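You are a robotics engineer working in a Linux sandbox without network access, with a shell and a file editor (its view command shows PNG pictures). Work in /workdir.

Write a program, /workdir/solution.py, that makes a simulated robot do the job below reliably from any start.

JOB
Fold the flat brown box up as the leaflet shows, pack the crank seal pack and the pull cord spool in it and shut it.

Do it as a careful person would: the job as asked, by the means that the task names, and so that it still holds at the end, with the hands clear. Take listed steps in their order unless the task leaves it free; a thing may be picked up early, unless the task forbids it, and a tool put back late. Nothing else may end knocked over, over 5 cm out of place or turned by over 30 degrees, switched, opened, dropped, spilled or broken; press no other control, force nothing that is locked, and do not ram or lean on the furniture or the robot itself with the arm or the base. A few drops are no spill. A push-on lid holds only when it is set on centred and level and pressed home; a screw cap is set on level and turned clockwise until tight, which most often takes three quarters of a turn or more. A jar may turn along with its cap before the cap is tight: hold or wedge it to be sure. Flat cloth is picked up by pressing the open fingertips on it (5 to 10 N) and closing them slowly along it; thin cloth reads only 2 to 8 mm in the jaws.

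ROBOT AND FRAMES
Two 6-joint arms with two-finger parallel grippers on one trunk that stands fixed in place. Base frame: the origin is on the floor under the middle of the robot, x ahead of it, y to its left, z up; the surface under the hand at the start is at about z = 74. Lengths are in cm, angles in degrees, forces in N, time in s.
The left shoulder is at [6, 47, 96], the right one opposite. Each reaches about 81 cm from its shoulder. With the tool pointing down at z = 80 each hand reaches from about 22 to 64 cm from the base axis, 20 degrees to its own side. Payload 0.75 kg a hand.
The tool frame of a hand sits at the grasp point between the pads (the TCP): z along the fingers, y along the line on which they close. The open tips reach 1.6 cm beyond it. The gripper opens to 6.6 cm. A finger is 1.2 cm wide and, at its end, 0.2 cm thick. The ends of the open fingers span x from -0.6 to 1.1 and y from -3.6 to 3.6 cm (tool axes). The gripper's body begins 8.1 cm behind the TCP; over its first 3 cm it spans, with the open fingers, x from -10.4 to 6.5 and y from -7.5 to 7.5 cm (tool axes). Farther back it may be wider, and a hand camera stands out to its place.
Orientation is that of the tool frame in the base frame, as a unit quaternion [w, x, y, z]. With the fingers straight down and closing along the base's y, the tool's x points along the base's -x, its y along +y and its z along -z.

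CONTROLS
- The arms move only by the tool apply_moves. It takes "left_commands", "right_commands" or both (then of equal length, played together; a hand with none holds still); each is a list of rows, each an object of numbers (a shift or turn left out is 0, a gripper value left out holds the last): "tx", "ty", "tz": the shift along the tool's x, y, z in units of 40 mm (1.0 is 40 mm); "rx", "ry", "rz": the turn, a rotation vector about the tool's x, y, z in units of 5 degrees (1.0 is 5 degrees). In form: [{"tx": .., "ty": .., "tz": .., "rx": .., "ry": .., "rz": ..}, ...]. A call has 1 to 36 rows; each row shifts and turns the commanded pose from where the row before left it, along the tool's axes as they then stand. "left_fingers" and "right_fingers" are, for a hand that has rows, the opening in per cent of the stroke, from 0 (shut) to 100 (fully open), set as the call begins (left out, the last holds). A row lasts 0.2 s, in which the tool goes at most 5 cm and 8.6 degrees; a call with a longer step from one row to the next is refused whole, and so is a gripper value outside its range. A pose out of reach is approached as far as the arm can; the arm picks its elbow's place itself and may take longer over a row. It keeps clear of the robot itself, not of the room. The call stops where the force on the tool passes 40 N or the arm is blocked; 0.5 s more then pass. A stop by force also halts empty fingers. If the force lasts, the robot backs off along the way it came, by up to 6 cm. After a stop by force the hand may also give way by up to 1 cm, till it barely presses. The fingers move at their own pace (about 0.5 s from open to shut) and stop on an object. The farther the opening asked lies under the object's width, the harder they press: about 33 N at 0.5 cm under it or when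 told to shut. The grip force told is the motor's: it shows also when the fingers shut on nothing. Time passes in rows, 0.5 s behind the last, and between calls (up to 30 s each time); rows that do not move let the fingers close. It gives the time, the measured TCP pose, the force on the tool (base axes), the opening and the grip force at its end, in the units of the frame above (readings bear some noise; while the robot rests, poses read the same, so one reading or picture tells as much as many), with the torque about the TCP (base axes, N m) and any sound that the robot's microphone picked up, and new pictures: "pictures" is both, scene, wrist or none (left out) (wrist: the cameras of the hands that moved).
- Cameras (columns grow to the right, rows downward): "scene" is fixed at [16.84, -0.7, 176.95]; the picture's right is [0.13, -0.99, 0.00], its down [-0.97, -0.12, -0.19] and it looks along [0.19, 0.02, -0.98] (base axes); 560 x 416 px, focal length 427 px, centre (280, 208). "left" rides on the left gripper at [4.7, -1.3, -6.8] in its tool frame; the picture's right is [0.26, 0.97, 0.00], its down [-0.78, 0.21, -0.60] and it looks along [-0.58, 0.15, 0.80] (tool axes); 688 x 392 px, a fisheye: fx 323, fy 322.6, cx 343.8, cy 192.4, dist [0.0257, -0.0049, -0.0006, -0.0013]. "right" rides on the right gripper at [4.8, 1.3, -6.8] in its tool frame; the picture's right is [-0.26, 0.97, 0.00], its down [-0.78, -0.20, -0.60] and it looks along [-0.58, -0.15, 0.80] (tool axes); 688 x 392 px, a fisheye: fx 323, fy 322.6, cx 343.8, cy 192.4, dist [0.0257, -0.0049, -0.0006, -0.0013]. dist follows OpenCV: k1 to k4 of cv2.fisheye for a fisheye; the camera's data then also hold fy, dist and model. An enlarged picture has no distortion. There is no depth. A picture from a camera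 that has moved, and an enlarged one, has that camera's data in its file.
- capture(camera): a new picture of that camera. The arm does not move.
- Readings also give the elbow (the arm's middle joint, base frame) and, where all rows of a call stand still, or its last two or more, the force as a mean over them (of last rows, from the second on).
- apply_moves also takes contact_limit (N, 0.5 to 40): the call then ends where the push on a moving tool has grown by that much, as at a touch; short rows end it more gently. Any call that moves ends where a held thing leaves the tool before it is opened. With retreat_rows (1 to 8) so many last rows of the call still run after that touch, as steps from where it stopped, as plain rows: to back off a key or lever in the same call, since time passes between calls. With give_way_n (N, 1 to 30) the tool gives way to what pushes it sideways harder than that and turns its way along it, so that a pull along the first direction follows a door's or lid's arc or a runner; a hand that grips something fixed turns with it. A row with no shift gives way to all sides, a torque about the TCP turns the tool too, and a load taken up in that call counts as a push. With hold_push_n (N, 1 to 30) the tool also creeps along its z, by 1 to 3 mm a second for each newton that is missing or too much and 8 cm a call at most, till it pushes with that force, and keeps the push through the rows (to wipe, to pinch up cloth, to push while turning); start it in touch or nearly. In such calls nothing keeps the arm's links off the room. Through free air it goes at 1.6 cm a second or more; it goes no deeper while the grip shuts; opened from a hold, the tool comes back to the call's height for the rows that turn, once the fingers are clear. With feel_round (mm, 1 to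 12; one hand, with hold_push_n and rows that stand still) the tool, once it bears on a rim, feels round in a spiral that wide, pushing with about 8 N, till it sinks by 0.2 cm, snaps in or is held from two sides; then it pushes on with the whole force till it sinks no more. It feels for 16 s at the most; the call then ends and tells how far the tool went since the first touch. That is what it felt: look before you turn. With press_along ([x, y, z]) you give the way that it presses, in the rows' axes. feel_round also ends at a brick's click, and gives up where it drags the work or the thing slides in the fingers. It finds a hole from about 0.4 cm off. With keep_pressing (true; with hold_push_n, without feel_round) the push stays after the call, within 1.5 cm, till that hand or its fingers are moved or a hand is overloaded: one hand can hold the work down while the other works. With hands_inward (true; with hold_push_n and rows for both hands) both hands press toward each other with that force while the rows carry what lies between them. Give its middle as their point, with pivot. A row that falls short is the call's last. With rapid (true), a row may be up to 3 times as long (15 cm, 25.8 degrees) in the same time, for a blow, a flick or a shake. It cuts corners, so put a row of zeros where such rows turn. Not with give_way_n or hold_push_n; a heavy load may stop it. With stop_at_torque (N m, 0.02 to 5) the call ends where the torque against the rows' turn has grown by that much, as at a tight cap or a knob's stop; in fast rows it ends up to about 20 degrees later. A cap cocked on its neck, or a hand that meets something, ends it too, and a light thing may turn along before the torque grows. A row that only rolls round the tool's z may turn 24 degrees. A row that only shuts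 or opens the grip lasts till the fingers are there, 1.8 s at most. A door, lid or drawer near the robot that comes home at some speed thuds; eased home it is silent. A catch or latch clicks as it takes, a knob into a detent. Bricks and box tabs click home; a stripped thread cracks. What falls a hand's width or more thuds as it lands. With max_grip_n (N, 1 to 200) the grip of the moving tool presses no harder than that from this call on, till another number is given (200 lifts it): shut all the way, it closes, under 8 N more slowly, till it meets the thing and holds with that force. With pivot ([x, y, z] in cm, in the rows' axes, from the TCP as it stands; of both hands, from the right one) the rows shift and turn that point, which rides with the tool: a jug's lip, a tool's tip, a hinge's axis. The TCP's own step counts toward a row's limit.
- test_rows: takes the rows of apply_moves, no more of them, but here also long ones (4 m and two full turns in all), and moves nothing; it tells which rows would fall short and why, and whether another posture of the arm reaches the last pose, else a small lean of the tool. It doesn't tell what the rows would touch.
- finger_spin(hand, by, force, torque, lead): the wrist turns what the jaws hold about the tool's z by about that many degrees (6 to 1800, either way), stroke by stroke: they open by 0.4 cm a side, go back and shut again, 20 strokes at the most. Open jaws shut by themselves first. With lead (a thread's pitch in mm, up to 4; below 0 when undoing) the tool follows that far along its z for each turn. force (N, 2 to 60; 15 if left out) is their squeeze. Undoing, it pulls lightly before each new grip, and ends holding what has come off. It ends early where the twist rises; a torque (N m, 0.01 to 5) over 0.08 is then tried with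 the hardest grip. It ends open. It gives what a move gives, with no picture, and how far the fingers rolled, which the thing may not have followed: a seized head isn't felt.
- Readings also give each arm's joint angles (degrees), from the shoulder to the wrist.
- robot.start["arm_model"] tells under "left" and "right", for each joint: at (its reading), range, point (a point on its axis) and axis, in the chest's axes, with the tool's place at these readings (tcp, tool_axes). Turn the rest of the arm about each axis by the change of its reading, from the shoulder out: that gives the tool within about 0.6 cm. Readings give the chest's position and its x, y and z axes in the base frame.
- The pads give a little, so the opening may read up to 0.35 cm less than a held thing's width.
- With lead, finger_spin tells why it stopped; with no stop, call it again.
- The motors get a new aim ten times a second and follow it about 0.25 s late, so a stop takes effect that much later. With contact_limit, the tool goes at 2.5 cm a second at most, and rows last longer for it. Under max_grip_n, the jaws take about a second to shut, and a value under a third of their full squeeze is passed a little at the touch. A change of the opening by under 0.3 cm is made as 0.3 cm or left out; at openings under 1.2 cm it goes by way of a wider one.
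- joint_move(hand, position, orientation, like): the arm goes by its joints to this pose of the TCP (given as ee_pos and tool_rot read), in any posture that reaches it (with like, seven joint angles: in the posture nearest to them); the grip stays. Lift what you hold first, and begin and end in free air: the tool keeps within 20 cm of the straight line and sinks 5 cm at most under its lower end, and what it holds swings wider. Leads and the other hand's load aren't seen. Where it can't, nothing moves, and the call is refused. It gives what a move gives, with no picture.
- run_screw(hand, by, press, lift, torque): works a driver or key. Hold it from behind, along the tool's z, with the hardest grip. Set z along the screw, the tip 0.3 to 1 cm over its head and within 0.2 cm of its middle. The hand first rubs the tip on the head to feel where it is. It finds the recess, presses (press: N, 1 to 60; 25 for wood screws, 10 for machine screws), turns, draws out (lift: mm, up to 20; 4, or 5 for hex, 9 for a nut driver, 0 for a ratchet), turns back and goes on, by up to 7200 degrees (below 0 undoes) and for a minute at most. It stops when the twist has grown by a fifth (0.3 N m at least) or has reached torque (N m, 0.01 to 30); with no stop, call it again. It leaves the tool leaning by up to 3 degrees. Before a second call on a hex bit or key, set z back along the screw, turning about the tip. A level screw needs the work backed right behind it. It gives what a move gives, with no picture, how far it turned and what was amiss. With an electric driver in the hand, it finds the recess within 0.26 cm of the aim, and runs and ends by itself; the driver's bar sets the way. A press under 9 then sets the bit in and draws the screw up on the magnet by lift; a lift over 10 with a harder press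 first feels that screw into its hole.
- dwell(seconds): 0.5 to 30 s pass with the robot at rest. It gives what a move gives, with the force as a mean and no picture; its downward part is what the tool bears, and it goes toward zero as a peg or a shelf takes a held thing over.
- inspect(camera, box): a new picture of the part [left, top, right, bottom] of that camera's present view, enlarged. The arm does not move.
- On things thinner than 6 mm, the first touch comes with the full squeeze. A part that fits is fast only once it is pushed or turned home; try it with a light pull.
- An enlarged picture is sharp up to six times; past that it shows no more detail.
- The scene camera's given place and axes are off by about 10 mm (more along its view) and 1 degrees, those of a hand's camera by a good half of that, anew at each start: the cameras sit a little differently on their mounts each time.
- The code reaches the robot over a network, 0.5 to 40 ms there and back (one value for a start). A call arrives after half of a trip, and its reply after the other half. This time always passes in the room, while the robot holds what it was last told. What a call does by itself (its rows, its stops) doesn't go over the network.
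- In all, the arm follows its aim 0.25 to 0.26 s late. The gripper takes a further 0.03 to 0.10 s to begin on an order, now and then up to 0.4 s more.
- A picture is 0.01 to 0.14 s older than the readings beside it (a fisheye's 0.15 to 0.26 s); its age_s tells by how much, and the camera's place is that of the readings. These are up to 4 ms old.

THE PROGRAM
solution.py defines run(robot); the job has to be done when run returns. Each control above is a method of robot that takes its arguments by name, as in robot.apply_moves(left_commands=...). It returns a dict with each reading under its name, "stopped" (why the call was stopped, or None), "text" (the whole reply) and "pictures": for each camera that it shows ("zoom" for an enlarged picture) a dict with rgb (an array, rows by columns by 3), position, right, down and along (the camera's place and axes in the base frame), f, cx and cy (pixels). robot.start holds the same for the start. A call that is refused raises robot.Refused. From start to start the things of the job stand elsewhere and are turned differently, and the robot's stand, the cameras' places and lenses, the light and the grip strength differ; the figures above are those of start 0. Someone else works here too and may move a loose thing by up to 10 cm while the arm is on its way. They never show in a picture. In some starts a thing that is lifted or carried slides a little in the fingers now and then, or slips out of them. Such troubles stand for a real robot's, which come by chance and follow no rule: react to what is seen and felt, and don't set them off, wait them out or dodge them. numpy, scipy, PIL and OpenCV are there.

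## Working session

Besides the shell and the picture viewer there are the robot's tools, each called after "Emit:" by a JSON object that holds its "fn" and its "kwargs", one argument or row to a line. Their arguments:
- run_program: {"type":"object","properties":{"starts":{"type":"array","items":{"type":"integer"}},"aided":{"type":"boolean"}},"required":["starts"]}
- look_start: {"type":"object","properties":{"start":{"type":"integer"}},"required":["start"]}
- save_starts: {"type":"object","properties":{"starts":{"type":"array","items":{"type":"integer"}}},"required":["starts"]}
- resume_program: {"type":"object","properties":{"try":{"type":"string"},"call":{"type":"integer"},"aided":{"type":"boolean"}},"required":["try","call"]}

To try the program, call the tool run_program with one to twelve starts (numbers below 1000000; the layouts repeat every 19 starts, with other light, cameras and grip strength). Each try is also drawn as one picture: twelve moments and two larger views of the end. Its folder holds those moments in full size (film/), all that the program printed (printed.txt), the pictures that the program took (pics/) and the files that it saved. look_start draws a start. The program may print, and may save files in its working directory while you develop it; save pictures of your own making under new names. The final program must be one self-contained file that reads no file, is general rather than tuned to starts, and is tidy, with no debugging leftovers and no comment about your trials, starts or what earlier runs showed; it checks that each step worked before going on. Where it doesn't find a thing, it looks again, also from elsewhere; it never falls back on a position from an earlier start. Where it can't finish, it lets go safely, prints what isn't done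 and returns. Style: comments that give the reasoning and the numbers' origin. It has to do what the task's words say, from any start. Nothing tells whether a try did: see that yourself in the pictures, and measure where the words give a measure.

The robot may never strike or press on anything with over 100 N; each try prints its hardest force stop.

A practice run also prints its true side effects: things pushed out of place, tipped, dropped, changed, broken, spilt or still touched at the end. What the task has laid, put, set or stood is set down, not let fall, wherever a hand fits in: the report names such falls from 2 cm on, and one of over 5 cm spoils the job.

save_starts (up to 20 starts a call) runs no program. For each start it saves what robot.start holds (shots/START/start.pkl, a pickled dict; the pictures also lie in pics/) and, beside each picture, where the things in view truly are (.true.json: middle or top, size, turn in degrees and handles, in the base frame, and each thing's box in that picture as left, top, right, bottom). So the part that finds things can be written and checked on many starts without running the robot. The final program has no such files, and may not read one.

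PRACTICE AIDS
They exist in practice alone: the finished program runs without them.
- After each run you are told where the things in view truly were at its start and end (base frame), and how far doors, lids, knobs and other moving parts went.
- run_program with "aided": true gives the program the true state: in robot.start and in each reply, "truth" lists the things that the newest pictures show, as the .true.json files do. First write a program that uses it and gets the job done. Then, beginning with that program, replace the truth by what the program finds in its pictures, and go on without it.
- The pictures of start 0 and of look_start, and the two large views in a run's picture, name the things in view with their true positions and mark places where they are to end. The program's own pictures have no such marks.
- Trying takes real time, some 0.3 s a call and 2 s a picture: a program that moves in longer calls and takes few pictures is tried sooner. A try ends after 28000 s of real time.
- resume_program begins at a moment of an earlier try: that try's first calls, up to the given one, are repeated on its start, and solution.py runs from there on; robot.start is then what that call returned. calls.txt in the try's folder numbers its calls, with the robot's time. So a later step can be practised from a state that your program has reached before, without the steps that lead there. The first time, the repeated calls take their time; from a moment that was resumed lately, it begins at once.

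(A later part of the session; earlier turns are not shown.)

```bash
cd /workdir && for n in 7 10 16 6 15; do echo "=== $n"; grep -A34 "STEP lift the lid" runs/057_start$n/log.txt | cut -c1-200 | head -60; done
```

```text
=== 7
STEP lift the lid's edge call 371 t645 cpu78 {'side-': 90, 'be-': 88, 'fe-': 90, 'front': 90, 'inner': 99, 'top': 80, 'side+': 90, 'be+': 88, 'fe+': 90}
PLAN 0.2 [35.26  0.42 -6.72] () [0.   0.28  inf  inf]
WAY 0 left 0.0
#372 t649 n12 L[-0.14  4.26  8.86] e[-0.21  0.12 -0.14] F[-1  0 -3] o0.0 box[35.   0.4 -7. ]
#373 t652 n12 L[-9.84 35.58 32.33] e[-0.37 -0.18 -0.28] F[ 5 -2  2] o6.6
#374 t653 n3 R[-0. -1.  9.] e[-0.33  0.06 -0.15] F[-4 -8  1] o0.0
SEEN #377 S+R s0 fit318 mis0.0 [34.91  0.7  -6.85] d[-0.09  0.3   0.15] cpu79
#378 t656 n4 R[-0.  -1.   1.5] e[-0.12  0.12  0.09] F[2 2 2] o0.0
#379 t658 n10 R[-0.  -1.   0.3] e[-0.17  0.11 -0.02] F[ 6 11 21] o0.0
#380 t660 n7 L[-0.   30.27  9.8 ] e[-0.33 -0.26  0.04] F[2 0 2] o6.6
SEEN #383 S+L s0 fit304 mis0.2 [34.79  0.88 -6.89] d[-0.21  0.38  0.11] cpu80
#384 t664 n4 L[-0.   29.87  2.  ] e[-0.2  -0.08  0.06] F[ 3 -1  2] o6.6
#385 t665 n3 L[-0.   29.87  0.8 ] e[-0.26 -0.08 -0.06] F[2 1 6] o6.5
#386 t666 n4 L[-0.   29.47  0.8 ] e[-0.25 -0.1  -0.07] F[-7 12 11] o6.6
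#387 t671 n23 L[-0.   27.86  4.69] e[-0.08  0.88 -0.18] F[ 0 15 -1] o6.6 lid=8 flap=15
#388 t673 n7 L[-0.   30.37  2.8 ] e[-0.11 -0.08 -0.02] F[1 0 2] o6.6 lid=-0 flap=1
#389 t674 n4 L[-0.   30.37  9.8 ] e[-0.1   0.23 -0.1 ] F[-2  0 -4] o6.6
SEEN #392 S+L s0 fit305 mis0.0 [34.75  0.73 -7.15] d[-0.25  0.43 -0.15] flap 2.2~1.1(1.0) cpu80
RESULT lift the lid's edge True 0.2
PLAN 0.2 [34.75  0.73 -7.15] () [0.   0.27  inf  inf]
WAY 1 left 0.26906487054836536
#393 t679 n12 R[-0.06 -1.12  8.73] e[-0.29  0.19  0.08] F[ 0 -2 -4] o0.0
#394 t680 n3 R[-0. -1.  9.] e[-0.28  0.26  0.16] F[ 4  8 -2] o0.0
SEEN #397 S+R s0 fit306 mis0.0 [34.73  0.48 -7.22] d[-0.17  0.28  0.78] cpu81
#398 t683 n4 R[-0.  -1.   1.5] e[-0.3   0.21  0.22] F[2 2 2] o0.0
#399 t686 n10 R[-0.  -1.   0.3] e[-0.24  0.06  0.04] F[ 4 12 23] o0.0
#400 t686 n1 L[-0.   30.27  9.8 ] e[-0.22  0.29 -0.04] F[-5  1  1] o6.6
SEEN #403 S+L s0 fit293 mis0.1 [34.65  0.6  -7.24] d[-0.25  0.4   0.76] cpu82
#404 t689 n4 L[-0.   29.87  2.  ] e[-0.2  -0.08 -0.02] F[ 2 -1  2] o6.6
#405 t690 n3 L[-0.   29.87  0.8 ] e[-0.23 -0.12 -0.04] F[1 1 8] o6.6
#406 t692 n4 L[-0.   29.47  0.8 ] e[-0.26 -0.17 -0.05] F[-5 11  9] o6.6 box[34.8  0.1 -8. ]
#407 t697 n23 L[-0.   27.86  4.56] e[ 0.04  0.88 -0.02] F[-2 17  0] o6.6 lid=10 flap=8
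#408 t699 n7 L[-0.   30.37  2.8 ] e[ 0.06 -0.09  0.22] F[ 6 -2 -3] o6.6 lid=-0 flap=1
#409 t700 n4 L[-0.   30.37  9.8 ] e[-0.19  0.15 -0.03] F[-1  0 -4] o6.6
SEEN #412 S+L s0 fit294 mis0.0 [34.59  0.37 -7.77] d[-0.21  0.47  0.23] flap 2.4~1.1(1.0) cpu82
=== 10
STEP lift the lid's edge call 331 t583 cpu70 {'inner': 99, 'top': 80, 'front': 90, 'fe-': 90, 'side-': 90, 'fe+': 90, 'be-': 88, 'side+': 90, 'be+': 88}
PLAN 1.34 [37.71  5.88 -8.15] () [0.12 0.14 0.58 0.6 ]
WAY 0 left 0.11724697799455756
#332 t587 n12 L[-0.13  4.41  8.8 ] e[-0.08 -0.02 -0.07] F[ 1  0 -5] o0.0
#333 t590 n15 L[-28.19  12.65  32.41] e[-0.01 -0.08 -0.2 ] F[ 2 -4  0] o6.6
#334 t592 n3 R[-0. -1.  9.] e[-0.12 -0.05  0.16] F[-2 -6  2] o0.0
SEEN #337 S+R s0 fit269 mis0.3 [37.59  6.01 -8.03] d[-0.21  0.11 -0.03] cpu71
#338 t594 n4 R[-0.  -1.   1.5] e[-0.09 -0.03  0.16] F[2 2 2] o0.0
#339 t597 n10 R[-0.  -1.   0.3] e[-0.13 -0.12 -0.05] F[ 7 12 21] o0.0
#340 t600 n13 L[ 0.   30.27  9.8 ] e[-0.03 -0.36  0.01] F[2 0 3] o6.6
SEEN #343 S+L s0 fit234 mis0.7 [37.61  6.13 -8.13] d[-0.19  0.33 -0.13] cpu71
#344 t603 n4 L[ 0.   29.87  2.02] e[ 0.07 -0.21  0.03] F[1 2 2] o6.6
#345 t605 n3 L[ 0.   29.87  0.82] e[-0.13 -0.19 -0.05] F[-3  1  6] o6.6
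#346 t606 n4 L[ 0.   29.47  0.82] e[-0.19  0.13 -0.07] F[ 0 11 14] o6.6
#347 t611 n23 L[ 0.   27.86  4.71] e[-0.    0.84 -0.16] F[-1 14 -2] o6.6 lid=9 flap=10
#348 t613 n7 L[ 0.   30.37  2.8 ] e[-0.05 -0.04 -0.06] F[-1  0  1] o6.6 lid=-0 flap=1
#349 t615 n4 L[ 0.   30.37  9.8 ] e[-0.19  0.19 -0.13] F[-1  0 -4] o6.6
SEEN #352 S+L s0 fit238 mis0.6 [37.6   5.84 -8.48] d[-0.1   0.34 -0.48] flap 2.3~1.2(1.0) cpu72
RESULT lift the lid's edge True 0.2
PLAN 1.37 [37.6   5.84 -8.48] () [0.15 0.17 0.56 0.58]
WAY 1 left 0.1673445262495561
#353 t620 n12 R[-0.23 -1.29  8.71] e[ 0.   -0.1   0.04] F[ 0 -1 -4] o0.0 box[37.5  5.2 -8. ]
#354 t621 n3 R[-0. -1.  9.] e[-0.14  0.01  0.1 ] F[ 3  9 -1] o0.0
SEEN #357 S+R s0 fit246 mis0.2 [37.34  5.36 -8.35] d[-0.16  0.16 -0.35] cpu73
#358 t624 n4 R[-0.  -1.   1.5] e[-0.15  0.05 -0.  ] F[2 2 2] o0.0
#359 t626 n10 R[-0.  -1.   0.3] e[-0.2  -0.08  0.05] F[ 5 16 20] o0.0
#360 t627 n1 L[ 0.   30.27  9.8 ] e[-0.01  0.21  0.28] F[ 0  1 -2] o6.6
SEEN #363 S+L s0 fit228 mis0.5 [37.27  5.32 -8.45] d[-0.13  0.32 -0.45] cpu73
#364 t630 n4 L[ 0.   29.87  2.  ] e[ 0.08  0.1  -0.02] F[1 1 2] o6.6
#365 t631 n3 L[ 0.   29.87  0.8 ] e[-0.24  0.1  -0.06] F[-4  1  9] o6.6
#366 t632 n4 L[ 0.   29.47  0.8 ] e[-0.23  0.46 -0.06] F[-3 16 20] o6.6 box[37.4  4.9 -8. ]
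#367 t638 n23 L[ 0.   27.86  4.56] e[ 0.04  0.89 -0.03] F[-1 14 -2] o6.6 lid=9 flap=7
#368 t640 n7 L[ 0.   30.37  2.8 ] e[ 0.01 -0.   -0.12] F[2 0 2] o6.6 lid=-0 flap=1
#369 t641 n4 L[ 0.   30.37  9.8 ] e[-0.05  0.25 -0.21] F[-1 -1 -4] o6.6
SEEN #372 S+L s0 fit227 mis0.6 [37.25  5.03 -8.98] d[-0.15  0.33  0.02] flap 2.8~1.3(1.0) cpu74
=== 16
STEP lift the lid's edge call 338 t614 cpu70 {'inner': 99, 'side-': 89, 'fe-': 90, 'be-': 88, 'top': 80, 'front': 90, 'side+': 90, 'be+': 88, 'fe+': 90}
PLAN 1.78 [39.04  3.93 15.05] () [0.21 0.15  inf  inf]
WAY 1 left 0.14644107878741594
#339 t617 n12 L[-0.36  4.41  8.76] e[-0.17 -0.04 -0.21] F[ 1 -1 -4] o0.0 box[39.   3.8 14. ]
#340 t619 n5 R[-0. -1.  9.] e[-0.02 -0.08 -0.08] F[ 8  6 -2] o0.0
SEEN #343 S+R s0 fit223 mis0.0 [38.94  4.14 15.06] d[-0.06  0.34  1.06] cpu70
#344 t622 n4 R[-0.  -1.   1.5] e[-0.14  0.01  0.14] F[-6 -4  2] o0.0
#345 t624 n10 R[-0.  -1.   0.3] e[ 0.02 -0.03  0.05] F[15 11 21] o0.0
#346 t626 n7 L[ 0.   30.27  9.8 ] e[-0.12 -0.07 -0.35] F[ 4 -3 -4] o6.6
SEEN #349 S+L s0 fit262 mis0.0 [38.71  4.1  15.02] d[-0.19  0.4   1.02] cpu71
#350 t629 n4 L[ 0.   29.87  2.  ] e[-0.2  -0.11 -0.13] F[2 0 3] o6.6
#351 t630 n3 L[ 0.   29.87  0.8 ] e[-0.3  -0.09  0.03] F[-1  7 24] o6.6
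#352 t632 n4 L[ 0.   29.47  0.8 ] e[-0.17  0.26  0.03] F[ 1 -2  2] o6.6 stopped in row 4 (left hand): the force on the tool passed its limit at 40 N (the readings are from after the stop); the command
TROUBLE the left hand was stopped (stopped in row 4 (left hand): the force on the tool passed its limit at 40 N (the readings are from after the stop); the commanded pose is now the measured one)
#353 t632 n1 R[ 0.23 -1.02  0.3 ] e[-0.13 -0.12  0.03] F[ 9  8 19] o0.0 L[-0.17 29.73  0.83] e[-0.03 -0.01 -0.  ] F[-1  0  3] o6.6
#354 t634 n2 L[-0.17 29.73  0.83] e[ 0.02 -0.04  0.01] F[-2  1  1] o6.6
#355 t635 n4 L[-0.14 30.7   4.71] e[-0.01  0.22 -0.13] F[ 3 -3 -4] o6.6
#356 t636 n6 L[-0.13 31.18 11.65] e[ 0.06  0.37 -0.2 ] F[ 0 -1 -4] o6.6
#357 t638 n3 L[-0.13 31.18 14.65] e[ 0.    0.5  -0.27] F[ 0 -1 -4] o6.6
#358 t640 n12 R[ 0.11 -1.16  8.89] e[-0.05 -0.06 -0.03] F[ 0  0 -4] o0.0 box[38.7  3.3 14. ]
SEEN #361 S+L s0 fit336 mis0.0 [38.5   3.74 14.99] d[-0.2   0.44  0.99] flap 0.4~1.3(0.0) cpu72
RESULT lift the lid's edge None 0.0
PLAN 1.88 [38.5   3.74 14.99] () [0.16 0.18  inf  inf]
WAY 0 left 0.15563983218681623
#362 t643 n3 R[-0. -1.  9.] e[-0.    0.06  0.03] F[-10  -6   0] o0.0
SEEN #365 S+R s0 fit310 mis0.0 [38.6   3.71 14.96] d[-0.1   0.41  0.96] cpu72
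#366 t646 n4 R[-0.  -1.   1.5] e[0.04 0.09 0.15] F[0 0 2] o0.0
#367 t649 n10 R[-0.  -1.   0.3] e[-0.06 -0.06 -0.08] F[ 5  4 20] o0.0
#368 t650 n2 L[ 0.   30.27  9.8 ] e[ 0.07  0.3  -0.12] F[0 0 4] o6.6
SEEN #371 S+L s0 fit281 mis0.0 [38.51  3.7  14.96] d[-0.19  0.4   0.96] cpu73
#372 t653 n4 L[ 0.   29.87  2.  ] e[ 0.   -0.03 -0.06] F[2 1 2] o6.6
#373 t654 n3 L[ 0.   29.87  0.8 ] e[-0.14  0.09 -0.01] F[-2  6 19] o6.6
#374 t655 n4 L[ 0.   29.47  0.8 ] e[-0.07  0.48 -0.04] F[ 1 -2  2] o6.5 stopped in row 4 (left hand): the force on the tool passed its limit at 40 N (the readings are from after the stop); the command
TROUBLE the left hand was stopped (stopped in row 4 (left hand): the force on the tool passed its limit at 40 N (the readings are from after the stop); the commanded pose is now the measured one)
#375 t656 n1 R[ 0.09 -1.01  0.3 ] e[-0.06 -0.04 -0.03] F[ 5  5 20] o0.0 L[-0.07 29.95  0.76] e[ 0.03 -0.06  0.04] F[-1  0  1] o6.6
=== 6
STEP lift the lid's edge call 351 t612 cpu74 {'be-': 88, 'side-': 90, 'be+': 88, 'inner': 99, 'side+': 90, 'front': 90, 'fe+': 90, 'top': 80, 'fe-': 90}
PLAN 2.81 [31.64  6.31 -0.17] () [0.   0.05  inf  inf]
WAY 0 left 0.0
#352 t615 n12 L[0.12 4.62 8.83] e[-0.22 -0.06 -0.14] F[-2 -1 -4] o0.0 box[31.6  6.3  0. ]
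#353 t618 n12 L[-2.33 30.11 32.5 ] e[-0.01 -0.29 -0.34] F[ 0  0 -4] o6.5
#354 t620 n3 R[ 0. -1.  9.] e[ 0.03 -0.23 -0.16] F[-4 -8  2] o0.0
SEEN #357 S+R s0 fit277 mis0.0 [31.5   6.59 -0.12] d[-0.1   0.29 -0.12] cpu74
#358 t622 n4 R[ 0.  -1.   1.5] e[-0.02 -0.19 -0.21] F[-1  0  2] o0.0
#359 t625 n10 R[ 0.  -1.   0.3] e[-0.02 -0.13 -0.09] F[ 8 14 22] o0.0
#360 t627 n7 L[ 0.   30.27  9.8 ] e[-0.26 -0.26 -0.06] F[0 0 2] o6.5
SEEN #363 S+L s0 fit249 mis0.5 [31.46  6.62 -0.08] d[-0.24  0.32 -0.08] cpu75
#364 t630 n4 L[ 0.   29.87  2.  ] e[-0.27 -0.23  0.03] F[2 0 2] o6.5
#365 t631 n3 L[ 0.   29.87  0.8 ] e[-0.48 -0.23  0.17] F[-6  5 21] o6.6
#366 t632 n4 L[ 0.   29.47  0.8 ] e[-0.34 -0.04  0.14] F[-10  19  22] o6.6
#367 t637 n23 L[ 0.   27.86  4.68] e[-0.13 -0.65  0.01] F[ 0  0 -5] o6.5 flap=5 box[31.7  6.  -1. ]
#368 t639 n7 L[ 0.   30.37  2.8 ] e[-0.24 -0.29 -0.11] F[ 1 -1  2] o6.5
#369 t641 n4 L[ 0.   30.37  9.8 ] e[-0.19 -0.07 -0.17] F[ 0 -2 -4] o6.5
SEEN #372 S+L s0 fit258 mis0.2 [31.42  6.32 -0.63] d[-0.28  0.32  0.37] flap 6.0~0.7(5.4) cpu76
RESULT lift the lid's edge True 0.5
PLAN 2.81 [31.42  6.32 -0.63] () [0.   0.05  inf  inf]
WAY 1 left 0.050223613672515675
#373 t645 n12 R[ 0.07 -1.17  8.72] e[-0.08  0.03 -0.07] F[-1  0 -4] o0.0
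#374 t646 n3 R[ 0. -1.  9.] e[-0.01 -0.09 -0.05] F[ 2  8 -3] o0.0
SEEN #377 S+R s0 fit263 mis0.2 [31.43  6.17 -0.7 ] d[-0.17  0.27  0.3 ] cpu76
#378 t650 n4 R[ 0.  -1.   1.5] e[-0.06 -0.14 -0.03] F[0 1 2] o0.0
#379 t652 n10 R[ 0.  -1.   0.3] e[-0.1  -0.23  0.02] F[ 2  8 24] o0.0
#380 t653 n1 L[ 0.   30.27  9.8 ] e[-0.19 -0.   -0.1 ] F[-5  2  0] o6.5
SEEN #383 S+L s0 fit256 mis0.0 [31.38  6.2  -0.66] d[-0.22  0.3   0.34] cpu77
#384 t656 n4 L[ 0.   29.84  2.  ] e[-0.22 -0.25  0.03] F[2 0 2] o6.5
#385 t657 n3 L[ 0.   29.84  0.8 ] e[-0.31 -0.3   0.16] F[-3  4 14] o6.6
#386 t658 n4 L[ 0.   29.44  0.8 ] e[-0.17 -0.15  0.14] F[-9 15  8] o6.6
#387 t663 n21 L[ 0.   27.86  4.17] e[-0.02 -0.31  0.08] F[ 0  4 -5] o6.6 flap=50
#388 t665 n7 L[ 0.   30.37  2.8 ] e[-0.31 -0.32 -0.08] F[ 5 -1 -3] o6.5 flap=24
#389 t666 n4 L[ 0.   30.37  9.8 ] e[-0.1  -0.04 -0.11] F[-1  0 -5] o6.5
SEEN #392 S+L s0 fit259 mis0.2 [31.38  6.05 -1.03] d[-0.22  0.25 -0.03] flap 24.8~0.8(23.9) cpu78
=== 15
STEP lift the lid's edge call 365 t624 cpu74 {'side-': 90, 'fe-': 90, 'be-': 89, 'front': 90, 'inner': 99, 'top': 80, 'side+': 90, 'fe+': 90, 'be+': 88}
PLAN 0.3 [33.6   0.45 -7.07] () [0.   0.52  inf  inf]
WAY 0 left 0.002682916539327584
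#366 t628 n12 L[-0.1   4.24  8.92] e[-0.1  -0.23 -0.  ] F[ 0  0 -4] o0.0 box[33.4  0.7 -6. ]
#367 t630 n12 L[-7.96 34.43 32.24] e[-0.09  0.07 -0.66] F[ 2  0 -2] o6.6
#368 t632 n3 R[ 0. -1.  9.] e[ 0.52 -0.02 -0.03] F[-3 -6  1] o0.0
SEEN #371 S+R s0 fit277 mis0.0 [33.45  0.67 -7.13] d[ 0.05 -0.03 -1.13] cpu75
#372 t635 n4 R[-0.  -1.   1.5] e[ 0.39  0.12 -0.06] F[1 1 2] o0.0
#373 t637 n10 R[-0.  -1.   0.3] e[ 0.19 -0.04 -0.12] F[ 8 16 21] o0.0
#374 t639 n7 L[-0.   30.27  9.8 ] e[-0.07 -0.42  0.45] F[1 0 4] o6.6
SEEN #377 S+L s0 fit263 mis0.2 [33.21  0.61 -7.14] d[-0.09 -0.09 -0.14] cpu76
#378 t642 n4 L[-0.   29.87  2.03] e[-0.06 -0.22  0.04] F[2 0 2] o6.6
#379 t643 n3 L[-0.   29.87  0.83] e[-0.28 -0.29 -0.03] F[0 1 9] o6.6
#380 t645 n4 L[-0.   29.47  0.83] e[-0.17 -0.15  0.01] F[-8 15 15] o6.6
#381 t650 n23 L[-0.   27.86  4.71] e[-0.22 -0.98  0.04] F[ 0  1 -4] o6.6 flap=6 box[33.2  0.4 -7. ]
#382 t652 n7 L[-0.   30.37  2.8 ] e[-0.27 -0.51 -0.05] F[1 0 3] o6.6
#383 t653 n4 L[-0.   30.37  9.8 ] e[-0.26 -0.28 -0.18] F[ 0  0 -4] o6.6
SEEN #386 S+L s0 fit258 mis0.1 [33.11  0.33 -7.45] d[-0.09 -0.07 -0.45] flap 6.6~1.1(6.0) cpu76
RESULT lift the lid's edge True 0.5
PLAN 0.34 [33.11  0.33 -7.45] () [0.04 0.55  inf  inf]
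WAY 0 left 0.041591026709385005
#387 t656 n1 L[-0.   30.27  9.8 ] e[-0.25 -0.34 -0.16] F[-5  1  0] o6.6
SEEN #390 S+L s0 fit259 mis0.1 [33.12  0.32 -7.48] d[-0.08  0.02 -0.48] cpu77
#391 t658 n4 L[-0.   29.84  2.  ] e[-0.23 -0.39 -0.08] F[1 0 3] o6.6
#392 t660 n3 L[-0.   29.84  0.8 ] e[-0.3  -0.38  0.04] F[-3  2  8] o6.6
#393 t661 n4 L[-0.   29.44  0.8 ] e[-0.1  -0.26  0.01] F[-8 14  3] o6.6
#394 t666 n21 L[-0.   27.86  4.16] e[-0.13 -0.67  0.13] F[-1  4 -2] o6.6 flap=55
#395 t668 n7 L[-0.   30.37  2.8 ] e[-0.12 -0.35 -0.03] F[ 4 -2 -4] o6.6 flap=27
#396 t669 n4 L[-0.   30.37  9.8 ] e[-0.23 -0.25 -0.14] F[-1 -1 -4] o6.6
SEEN #399 S+L s0 fit260 mis0.1 [33.13  0.2  -7.73] d[-0.07 -0.1  -0.73] flap 27.0~0.8(26.7) cpu78
RESULT lift the lid's edge True 2.2

STEP stand the back wall up call 399 t670 cpu78 {'side-': 90, 'fe-': 90, 'be-': 89, 'front': 90, 'inner': 99, 'top': 80, 'side+': 90, 'fe+': 90, 'be+': 88, 'flap': 27}
PLAN 0.33 [33.13  0.2  -7.73] () [0.04 0.55  inf  inf]
WAY 0 left 0.042604126504496354
```

```bash
cd /workdir && cat src/g_acts.py
```

```text
from f_rig import *  #dev


# ---------------------------------------------------------------- the folds
#
# A crease springs back to about 0.62 * (its greatest angle) - 4 degrees, once that angle has
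# been held for 3.5 s (17 rows). So whatever has to stay square by itself is bent to some 155.
# The table is slippery: one hand presses the box down while the other works on it.

def mark(s):
    return "+" if s > 0 else "-"


def pad_corner(R, outward):
    """The lowest point on the pad of that open finger which lies toward `outward` (tool frame)."""
    return TIP + (-0.49 * np.sign(round(R[2, 0], 1)), OPEN / 2 * np.sign(R[:, 1] @ outward), 0)


class Swing:
    """Stations for one open finger's pad that follows a panel round a crease on the table."""

    def __init__(self, R, hinge, outward):
        self.R, self.hinge, self.outward = R, vec(*hinge, 0), vec(*outward, 0)
        self.pad = pad_corner(R, self.outward)

    def at(self, out, up, push=(0, 0, 0)):
        return station(self.hinge + out * self.outward + up * UP, self.R, push, self.pad)

    def arc(self, angle, radius, inward=0.0, onward=0.0, sink=0.0):
        c, s = cosd(angle), sind(angle)
        push = (-inward * c - onward * s) * self.outward + (onward * c - inward * s) * UP
        return self.at(radius * c, radius * s - sink, push)


@functools.lru_cache(None)
def hold(hand, point, leans, force, opening=0.0):
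    """Press on the flat card. Open jaws, with their two tips, also keep it from turning."""
    def at(z, push=0):
        return station((*point, z), attitude(*leans), (0, 0, -push))
    return Act(hand, at(9), opening).then(2, at(1.5), free=True).then(0.5, at(CARD), at(CARD, force))


def pry(hand, swing, radius, height, end, force):
    """Lift a panel by its free edge, which is `height` above the table.

    No finger fits under flat card. So a pad that leans like a ramp is pressed against the edge,
    hard enough for friction to carry it, and goes up the arc with it. The tip is held down while
    that push builds up, or it would ride over the edge.
    """
    begin = np.degrees(np.arcsin(np.clip(height / radius, 0, 1)))
    sink, down = min(height, 1.8), height < 0.5
    out, low = radius * cosd(begin) + 0.4, radius * sind(begin) - sink

    def lifted(a, share=1.0):
        return swing.arc(a, radius, share * force * np.interp(a, (15, 70), (1, 0.4)), share * min(0.18 * (a - begin), 3.5), sink)

    act = Act(hand, swing.at(radius + 0.8, 9), OPEN).then(2, swing.at(out, low + 1.2), free=True)
    act.then(0.4, swing.at(out, low, -2 * down * UP)).then(0.4, swing.arc(begin, radius, force, -7 * down, sink))
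    act.then(0.4, *map(lifted, np.linspace(begin, end, 5)), wait=8)
    act.then(0.6, lifted(0.7 * end, 0.5), swing.arc(0.5 * end, radius + 0.2, sink=sink), swing.at(radius + 0.9, 2))
    return act.then(2, swing.at(radius + 0.9, 9), free=True)


def side_swing(hand, s, lean, roll):
    # Leaning 11 degrees keeps the idle finger off the card.
    own = SIDE[hand]
    return Swing(attitude(-11 * s, -lean * own, roll * own), (HALF_U * s, 2 * own), (s, 0))


def lift_side(hand, swing, angle):
    """Two strokes bring a side to about 30 degrees, from where a finger gets behind it."""
    return pry(hand, swing, 5.77, 5.77 * sind(max(angle, 0)), 30 if angle < 7 else 66, 14)


def fold_side(hand, swing, angle):
    """Push a side over to 154 degrees. Its ears then lie on the walls and resist, hence 10 N."""
    out, low = 5.77 * cosd(angle) + 0.35, min(5.77 * sind(angle) - 1.5, 4)

    def over(a, push):
        return swing.arc(a - 3.5, 4.55, onward=push)

    act = Act(hand, swing.at(out + 0.8, 9), OPEN).then(1.5, swing.at(out + 0.8, low), free=True)
    act.then(0.5, swing.at(out, low), *(swing.arc(a, 5.77, 2, min(0.15 * (a - angle), 4), 1.4) for a in np.arange(angle + 8, 92, 13)))
    act.then(0.6, over(105, 4), over(120, 4.5), over(135, 6), over(146, 9), over(154, 10.5), wait=32)
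    return act.then(0.9, over(135, 2), over(120, 2), over(100, 2), swing.at(2.85, 4.7), swing.at(2.85, 9))


def on_card(angles, panel, point, fingers, flip, **changes):
    """A station with the fingertips at a point of a panel, pointing as given in its frame."""
    p, R = fold({**angles, **changes})[panel]
    return station(p + R @ vec(point), R @ axes(fingers, (0, 0, flip)))


# One card between the pads reads 0.2, nothing 0.0.
ONE_CARD = (0.08, 0.45)


def bend(hand, grip, angle, most, rest, wide):
    """Take a panel by its faces and turn it about its crease; grip(angle, back) gives the stations.

    Pushing won't do here: the crease that the panel hangs from is softer than its own.
    """
    act = Act(hand, grip(angle, 6), wide).then(1.5, grip(angle, 0), free=True)
    act.then(1, opening=0, wait=3, grip=ONE_CARD)
    act.then(0.7, *(grip(a, 0) for a in np.linspace(angle, most, 10)[1:]), wait=17, grip=ONE_CARD)
    act.then(0.7, *(grip(a, 0) for a in np.linspace(most, rest, 5)[1:]))
    return act.then(1, opening=2.6, wait=2).then(1.5, grip(rest, 6))


def fold_ear(hand, angles, s, t, flip):
    side, ear = "side" + mark(s), ("back ear" if t > 0 else "front ear") + mark(s)

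    def grip(angle, back):
        return on_card(angles, ear, (s * (12.4 + 0.85 * back), t * 11.2, 0), (-s, 0, 0), flip, **{ear: angle, side: 87})

    # Folding the side has bent the ear backward; the open jaws gather in 20 degrees of that.
    return bend(hand, grip, max(angles[ear], min(angles[ear] + 20, 2)), 156, 88, 6)


def turn_wing(angles, s, tilt, flip):
    """A wing can be turned to 120 degrees in the grip; then the hand would meet the flap."""
    wing, fingers = "wing" + mark(s), vec(-s * sind(tilt), -cosd(tilt), 0)

    def grip(angle, back):
        return on_card(angles, wing, vec(s * 12.2, 24, 0) - 1.2 * back * fingers, fingers, flip, **{wing: angle})

    return bend("left", grip, angles[wing], 120, 68, 4)


def pinch_wing(angles, s, tilt, flip):
    """Squeeze wing and lid together, 4.1 cm from their crease, to 166 degrees.

    That leaves the wing at about 94; under 87 it would jam on the side's top as the lid shuts.
    """
    lid = fold(angles)["lid"]

    def half(angle):
        return (180 - angle) / 2

    def width(angle):
        return 2 * (4.1 * sind(half(angle)) + CARD / 2 * cosd(half(angle)))

    def at(angle, back=0.0, v=23.3):
        c, n = cosd(half(angle)), sind(half(angle))
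        middle = vec(-s * c, 0, n)
        R = axes(vec(0, -cosd(tilt), 0) + middle * sind(tilt), flip * vec(s * n, 0, c))
        corner = TIP + (0.49 * np.sign(R[:, 0] @ middle), 0, 0)
        point = vec(s * LID_HALF, v, 0) + middle * (4.1 * c - CARD / 2 * n - back)
        return station(lid[0] + lid[1] @ point, lid[1] @ R, contact=corner)

    first = 90 if angles["wing" + mark(s)] < 78 else 100
    act = Act("left", at(first, 4, 28), OPEN).then(1.2, at(first, 4), at(first, 1), free=True).then(0.6, at(first))
    for angle in np.linspace(first, 166, 5)[1:]:
        act.then(0.8, at(angle), opening=width(angle), wait=1 if angle < 166 else 26)
    return act.then(1, at(110), opening=OPEN).then(1.5, at(100, 3), at(100, 4, 29))


def turn_flap(angles, tilt, flip):
    """The flap is left at under 60 degrees, so that it presses on the front wall from inside."""
    fingers = vec(sind(tilt), -cosd(tilt), 0)

    def grip(angle, back):
        return on_card(angles, "flap", vec(0, 32, 0) - back * fingers, fingers, flip, flap=angle)

    return bend("left", grip, angles["flap"], 105, 59, 4)


def raise_wall(hand, swing, length, radius, push):
    """Slip a finger under the lifted end of the front wall or the lid, `length` from the crease, and stand it up."""
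    act = Act(hand, swing.at(length + 1.5, 7), OPEN).then(1.5, swing.at(length + 1.2, 2.5), free=True)
    act.then(0.5, swing.at(length + 1, 0.55), swing.at(length - 0.9, 0.55))
    rise = ((75 / radius, length - 1.5), (150 / radius + 3, (length + radius) / 2 - 0.8), (30, radius))
    act.then(0.9, *(swing.arc(a, r, onward=push) for a, r in rise))
    act.then(0.4 + radius / 20, *(swing.arc(a, radius, onward=push) for a in (45, 60, 75, 90, 98)), wait=15)
    return act.then(1.7, *(swing.arc(a, radius) for a in (78, 60, 42)), swing.arc(32, length + 2))


def roll_front(angles):
    """Roll the front wall over the ears and snap its tabs into their slots.

    One finger leads the inner wall round while the other, outside, keeps the front wall upright.
    """
    def on_inner(turn, radius, front=90):
        """A point (v, z) of the inner wall's outer face; `turn` is the bend of the two top creases together."""
        top = vec(0, 6.07) + 0.68 * vec(sind(turn / 2), cosd(turn / 2))
        point = top + radius * vec(sind(turn), cosd(turn)) + CARD / 2 * vec(-cosd(turn), sind(turn))
        return rot_z(90 - front)[:2, :2] @ point - (HALF_V, 0)

    def pad(point, tilt, opening=OPEN, turn=0.0, push=0.0):
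        return station((0, *point), attitude(0, tilt, 0), push * vec(0, cosd(turn), -sind(turn)), TIP + (0, opening / 2, 0))

    def lead(turn, front=90, radius=4.6, push=0):
        return pad(on_inner(turn, radius, front), 35 - turn / 18, OPEN, turn, push)

    def astride(z, push=0):
        return station((0, -7.33, z), attitude(0, 0, 0), (0, 0, -push))

    front, bent = angles["front"], angles["top"] + angles["inner"]
    if front > 75 and bent > 145:
        # Rolled already, only not yet locked.
        act = Act("right", astride(9), 5).then(1, astride(2.1), free=True)
    else:
        front, bent = min(front, 60), np.clip(bent, 15, 89)
        act = Act("right", lead(bent - 10, front - 9, 8.7), OPEN).then(1.5, lead(bent - 10, front - 9, 1.4))
        act.then(0.7, *(lead(bent, angle, 1.4) for angle in np.linspace(front, 84, 5)))
        # Of the two top creases, the one that gives first grows softer and takes the whole bend. That has
        # to be the front wall's: so the finger pushes close to them, and drags outward as it goes.
        for turn, radius, push in ((30, 1.4, 11), (45, 1.5, 12), (60, 1.7, 11), (75, 1.9, 10), (90, 2.2, 9), (102, 2.6, 8), (100, 4.6, 4)):
            if turn > bent:
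                act.then(0.3, lead(turn, 90, radius, push))
        for turn, radius, tilt in ((110, 4.6, 20), (128, 4.6, 8), (146, 4.6, 0), (162, 4.4, -2)):
            point = on_inner(turn, radius)
            opening = (point[0] + 8.1) / cosd(tilt)
            act.then(0.5, pad(point, tilt, opening, turn, 3), opening=opening, wait=1)
    # The tabs drag on the bottom and lock unless the pinch also lifts them a little. Then a
    # light grip slides down and takes the inner wall along till they click.
    act.then(0.12, astride(2.1), astride(2.7), opening=0, wait=3).then(0.5, opening=0, wait=4, max_grip_n=13)
    for z, push in ((2.5, 5), (2.3, 10), (2.1, 14), (1.8, 16)):
        act.then(0.3, astride(z, push), wait=1)
    return act.then(1, relax=True, wait=3).then(1, opening=3, wait=3, max_grip_n=200).then(1.5, astride(9))


def shut_lid(angles, lean, roll):
    """Shut the lid with the wings inside the sides and the flap inside the front wall.

    The open left hand takes the back wall and the lid like a V-block. The right first keeps the
    box from sliding away, then tucks the flap in, and at last presses the lid home.
    `gape` is the lid's angle above level.
    """
    def left(point, push=(0, 0)):
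        return station((0, *point), attitude(0, -lean, 0), (0, *push), TIP - (0, OPEN / 2 + 0.13, 0))

    def right(point, push=0):
        return station((0, *point), attitude(0, 50, roll), (0, push, 0))

    def press(z, push=0):
        return station((0, -5.5, z), attitude(0, 25, roll), (0, 0, -push))

    def under(angle, radius):
        return left(vec(HALF_V, CARD / 2) + radius * vec(cosd(angle), sind(angle)) + CARD / 2 * vec(sind(angle), -cosd(angle)))

    def along(gape, distance, above=CARD / 2):
        return distance * vec(-cosd(gape), sind(gape)) + above * vec(sind(gape), cosd(gape))

    hinge = vec(HALF_V, 5.94)

    def on_lid(gape, distance):
        return left(hinge + along(gape, distance), along(gape, 0, -2.5))

    def on_flap(gape, flap, off=0.25):
        # Nearer the flap's crease than 3 cm, the push would bend the lid down instead.
        return hinge + along(gape, LID_LENGTH, 0) + along(gape - flap, np.interp(flap, (60, 112), (3.9, 3.3)), off)

    def steady(gape):
        return on_lid(gape, 4.3 / cosd(gape))

    first, flap = min(angles["back"] + 0.7 * angles["lid"], 70), angles["flap"]
    act = Act("left", under(first - 14, 27), OPEN, helper=(right((-11, 7)), 0.0))
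    act.then(1.2, under(first - 14, 24), under(first - 12, 18), other=[right((-8, 4.3))], free=True)
    act.then(1.2, *(under(a, r) for a, r in ((first, 18), (max(first, 55), 17), (70, 14.5), (82, 12), (90, 10.7))))
    # The flap's edge clears the front wall from a gape of 22; the finger sinks by some 3 more.
    act.then(0.4, *(on_lid(gape, 4.9) for gape in (75, 60, 50, 40, 33)))
    act.then(1.5, other=[right((-12, 6)), right(on_flap(30, flap, 2) - (3, 0)), right(on_flap(30, flap, 1.5))])
    for gape, angle, push in ((30, flap, 0), (30, 75, 0), (30, 92, 3), (30, 112, 5), (25, 112, 5), (20, 110, 4), (16, 104, 3)):
        act.then(0.5, steady(gape + 3 * (gape > 20)), other=[right(on_flap(gape, angle), push)])
    # Pressing the lid home on a flap that is still outside would bend that backward for good.
    act.then(1, steady(12), other=[right((-14, 9))], expect={"back": (88, 3), "lid": (83, 5), "flap": (92, 20)})
    act.then(1, other=[press(11), press(9.5)])
    act.then(0.3, steady(8), other=[press(6.1, 2)], wait=22)
    act.then(1, left((6, 10)), left((10, 16)))
    return act.then(1, other=[press(6.3), press(12)])


def grip_side(hand, angles, s, lean, flip):
    """Take a standing side by its top, to slide the box."""
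    def at(u):
        return on_card(angles, "side" + mark(s), (s * u, 2 * SIDE[hand], 0), (-s * cosd(lean), -SIDE[hand] * sind(lean), 0), flip)
    return Act(hand, at(19), 3).then(1.5, at(13.4), free=True).then(1, opening=0, wait=3, grip=ONE_CARD)


def above_thing(tilt, z, spot=(0, 0, 0)):
    """The jaws across a thing's width, z above its foot; `tilt` leans the hand along its length."""
    return station((spot[0], spot[1], z + 0.5 * abs(sind(tilt))), rot_z(spot[2]) @ attitude(tilt, 0, 0))


# The pack is 5 wide and the spool 5.2; the pads give by up to 0.35.
ONE_THING = (4.3, 5.6)
# Carrying heights of the fingertips: clear of the other thing, and of the box's walls.
CARRY_LOW, CARRY_HIGH = 3.7, 8.0


def eyeing_thing(tilt, spot=(0, 0, 0)):
    """The hand's camera looks 36 degrees ahead of the fingers, so it sees a thing whole from a little behind it."""
    back = (3.5 + 0.15 * tilt) * vec(cosd(spot[2]), sind(spot[2]), 0)
    return above_thing(tilt, CARRY_HIGH, spot - back)


def pick_up(hand, tilt, floor):
    act = Act(hand, eyeing_thing(tilt), OPEN)
    act.then(1.5, above_thing(tilt, CARRY_HIGH), above_thing(tilt, floor + 2.8), free=True)
    act.then(0.4, above_thing(tilt, floor + 0.45), free=True)
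    return act.then(1, opening=0, wait=6, max_grip_n=25, grip=ONE_THING)


def set_down(hand, tilt, floor, spot=(0, 0, 0)):
    act = Act(hand, above_thing(tilt, CARRY_HIGH, spot), 5.2)
    act.then(1.2, above_thing(tilt, floor + 1.8, spot), grip=ONE_THING).then(0.4, above_thing(tilt, floor + 0.35, spot), wait=1)
    act.then(1, opening=OPEN, wait=3, max_grip_n=200)
    return act.then(1.2, above_thing(tilt, CARRY_HIGH, spot), eyeing_thing(tilt, spot))
```

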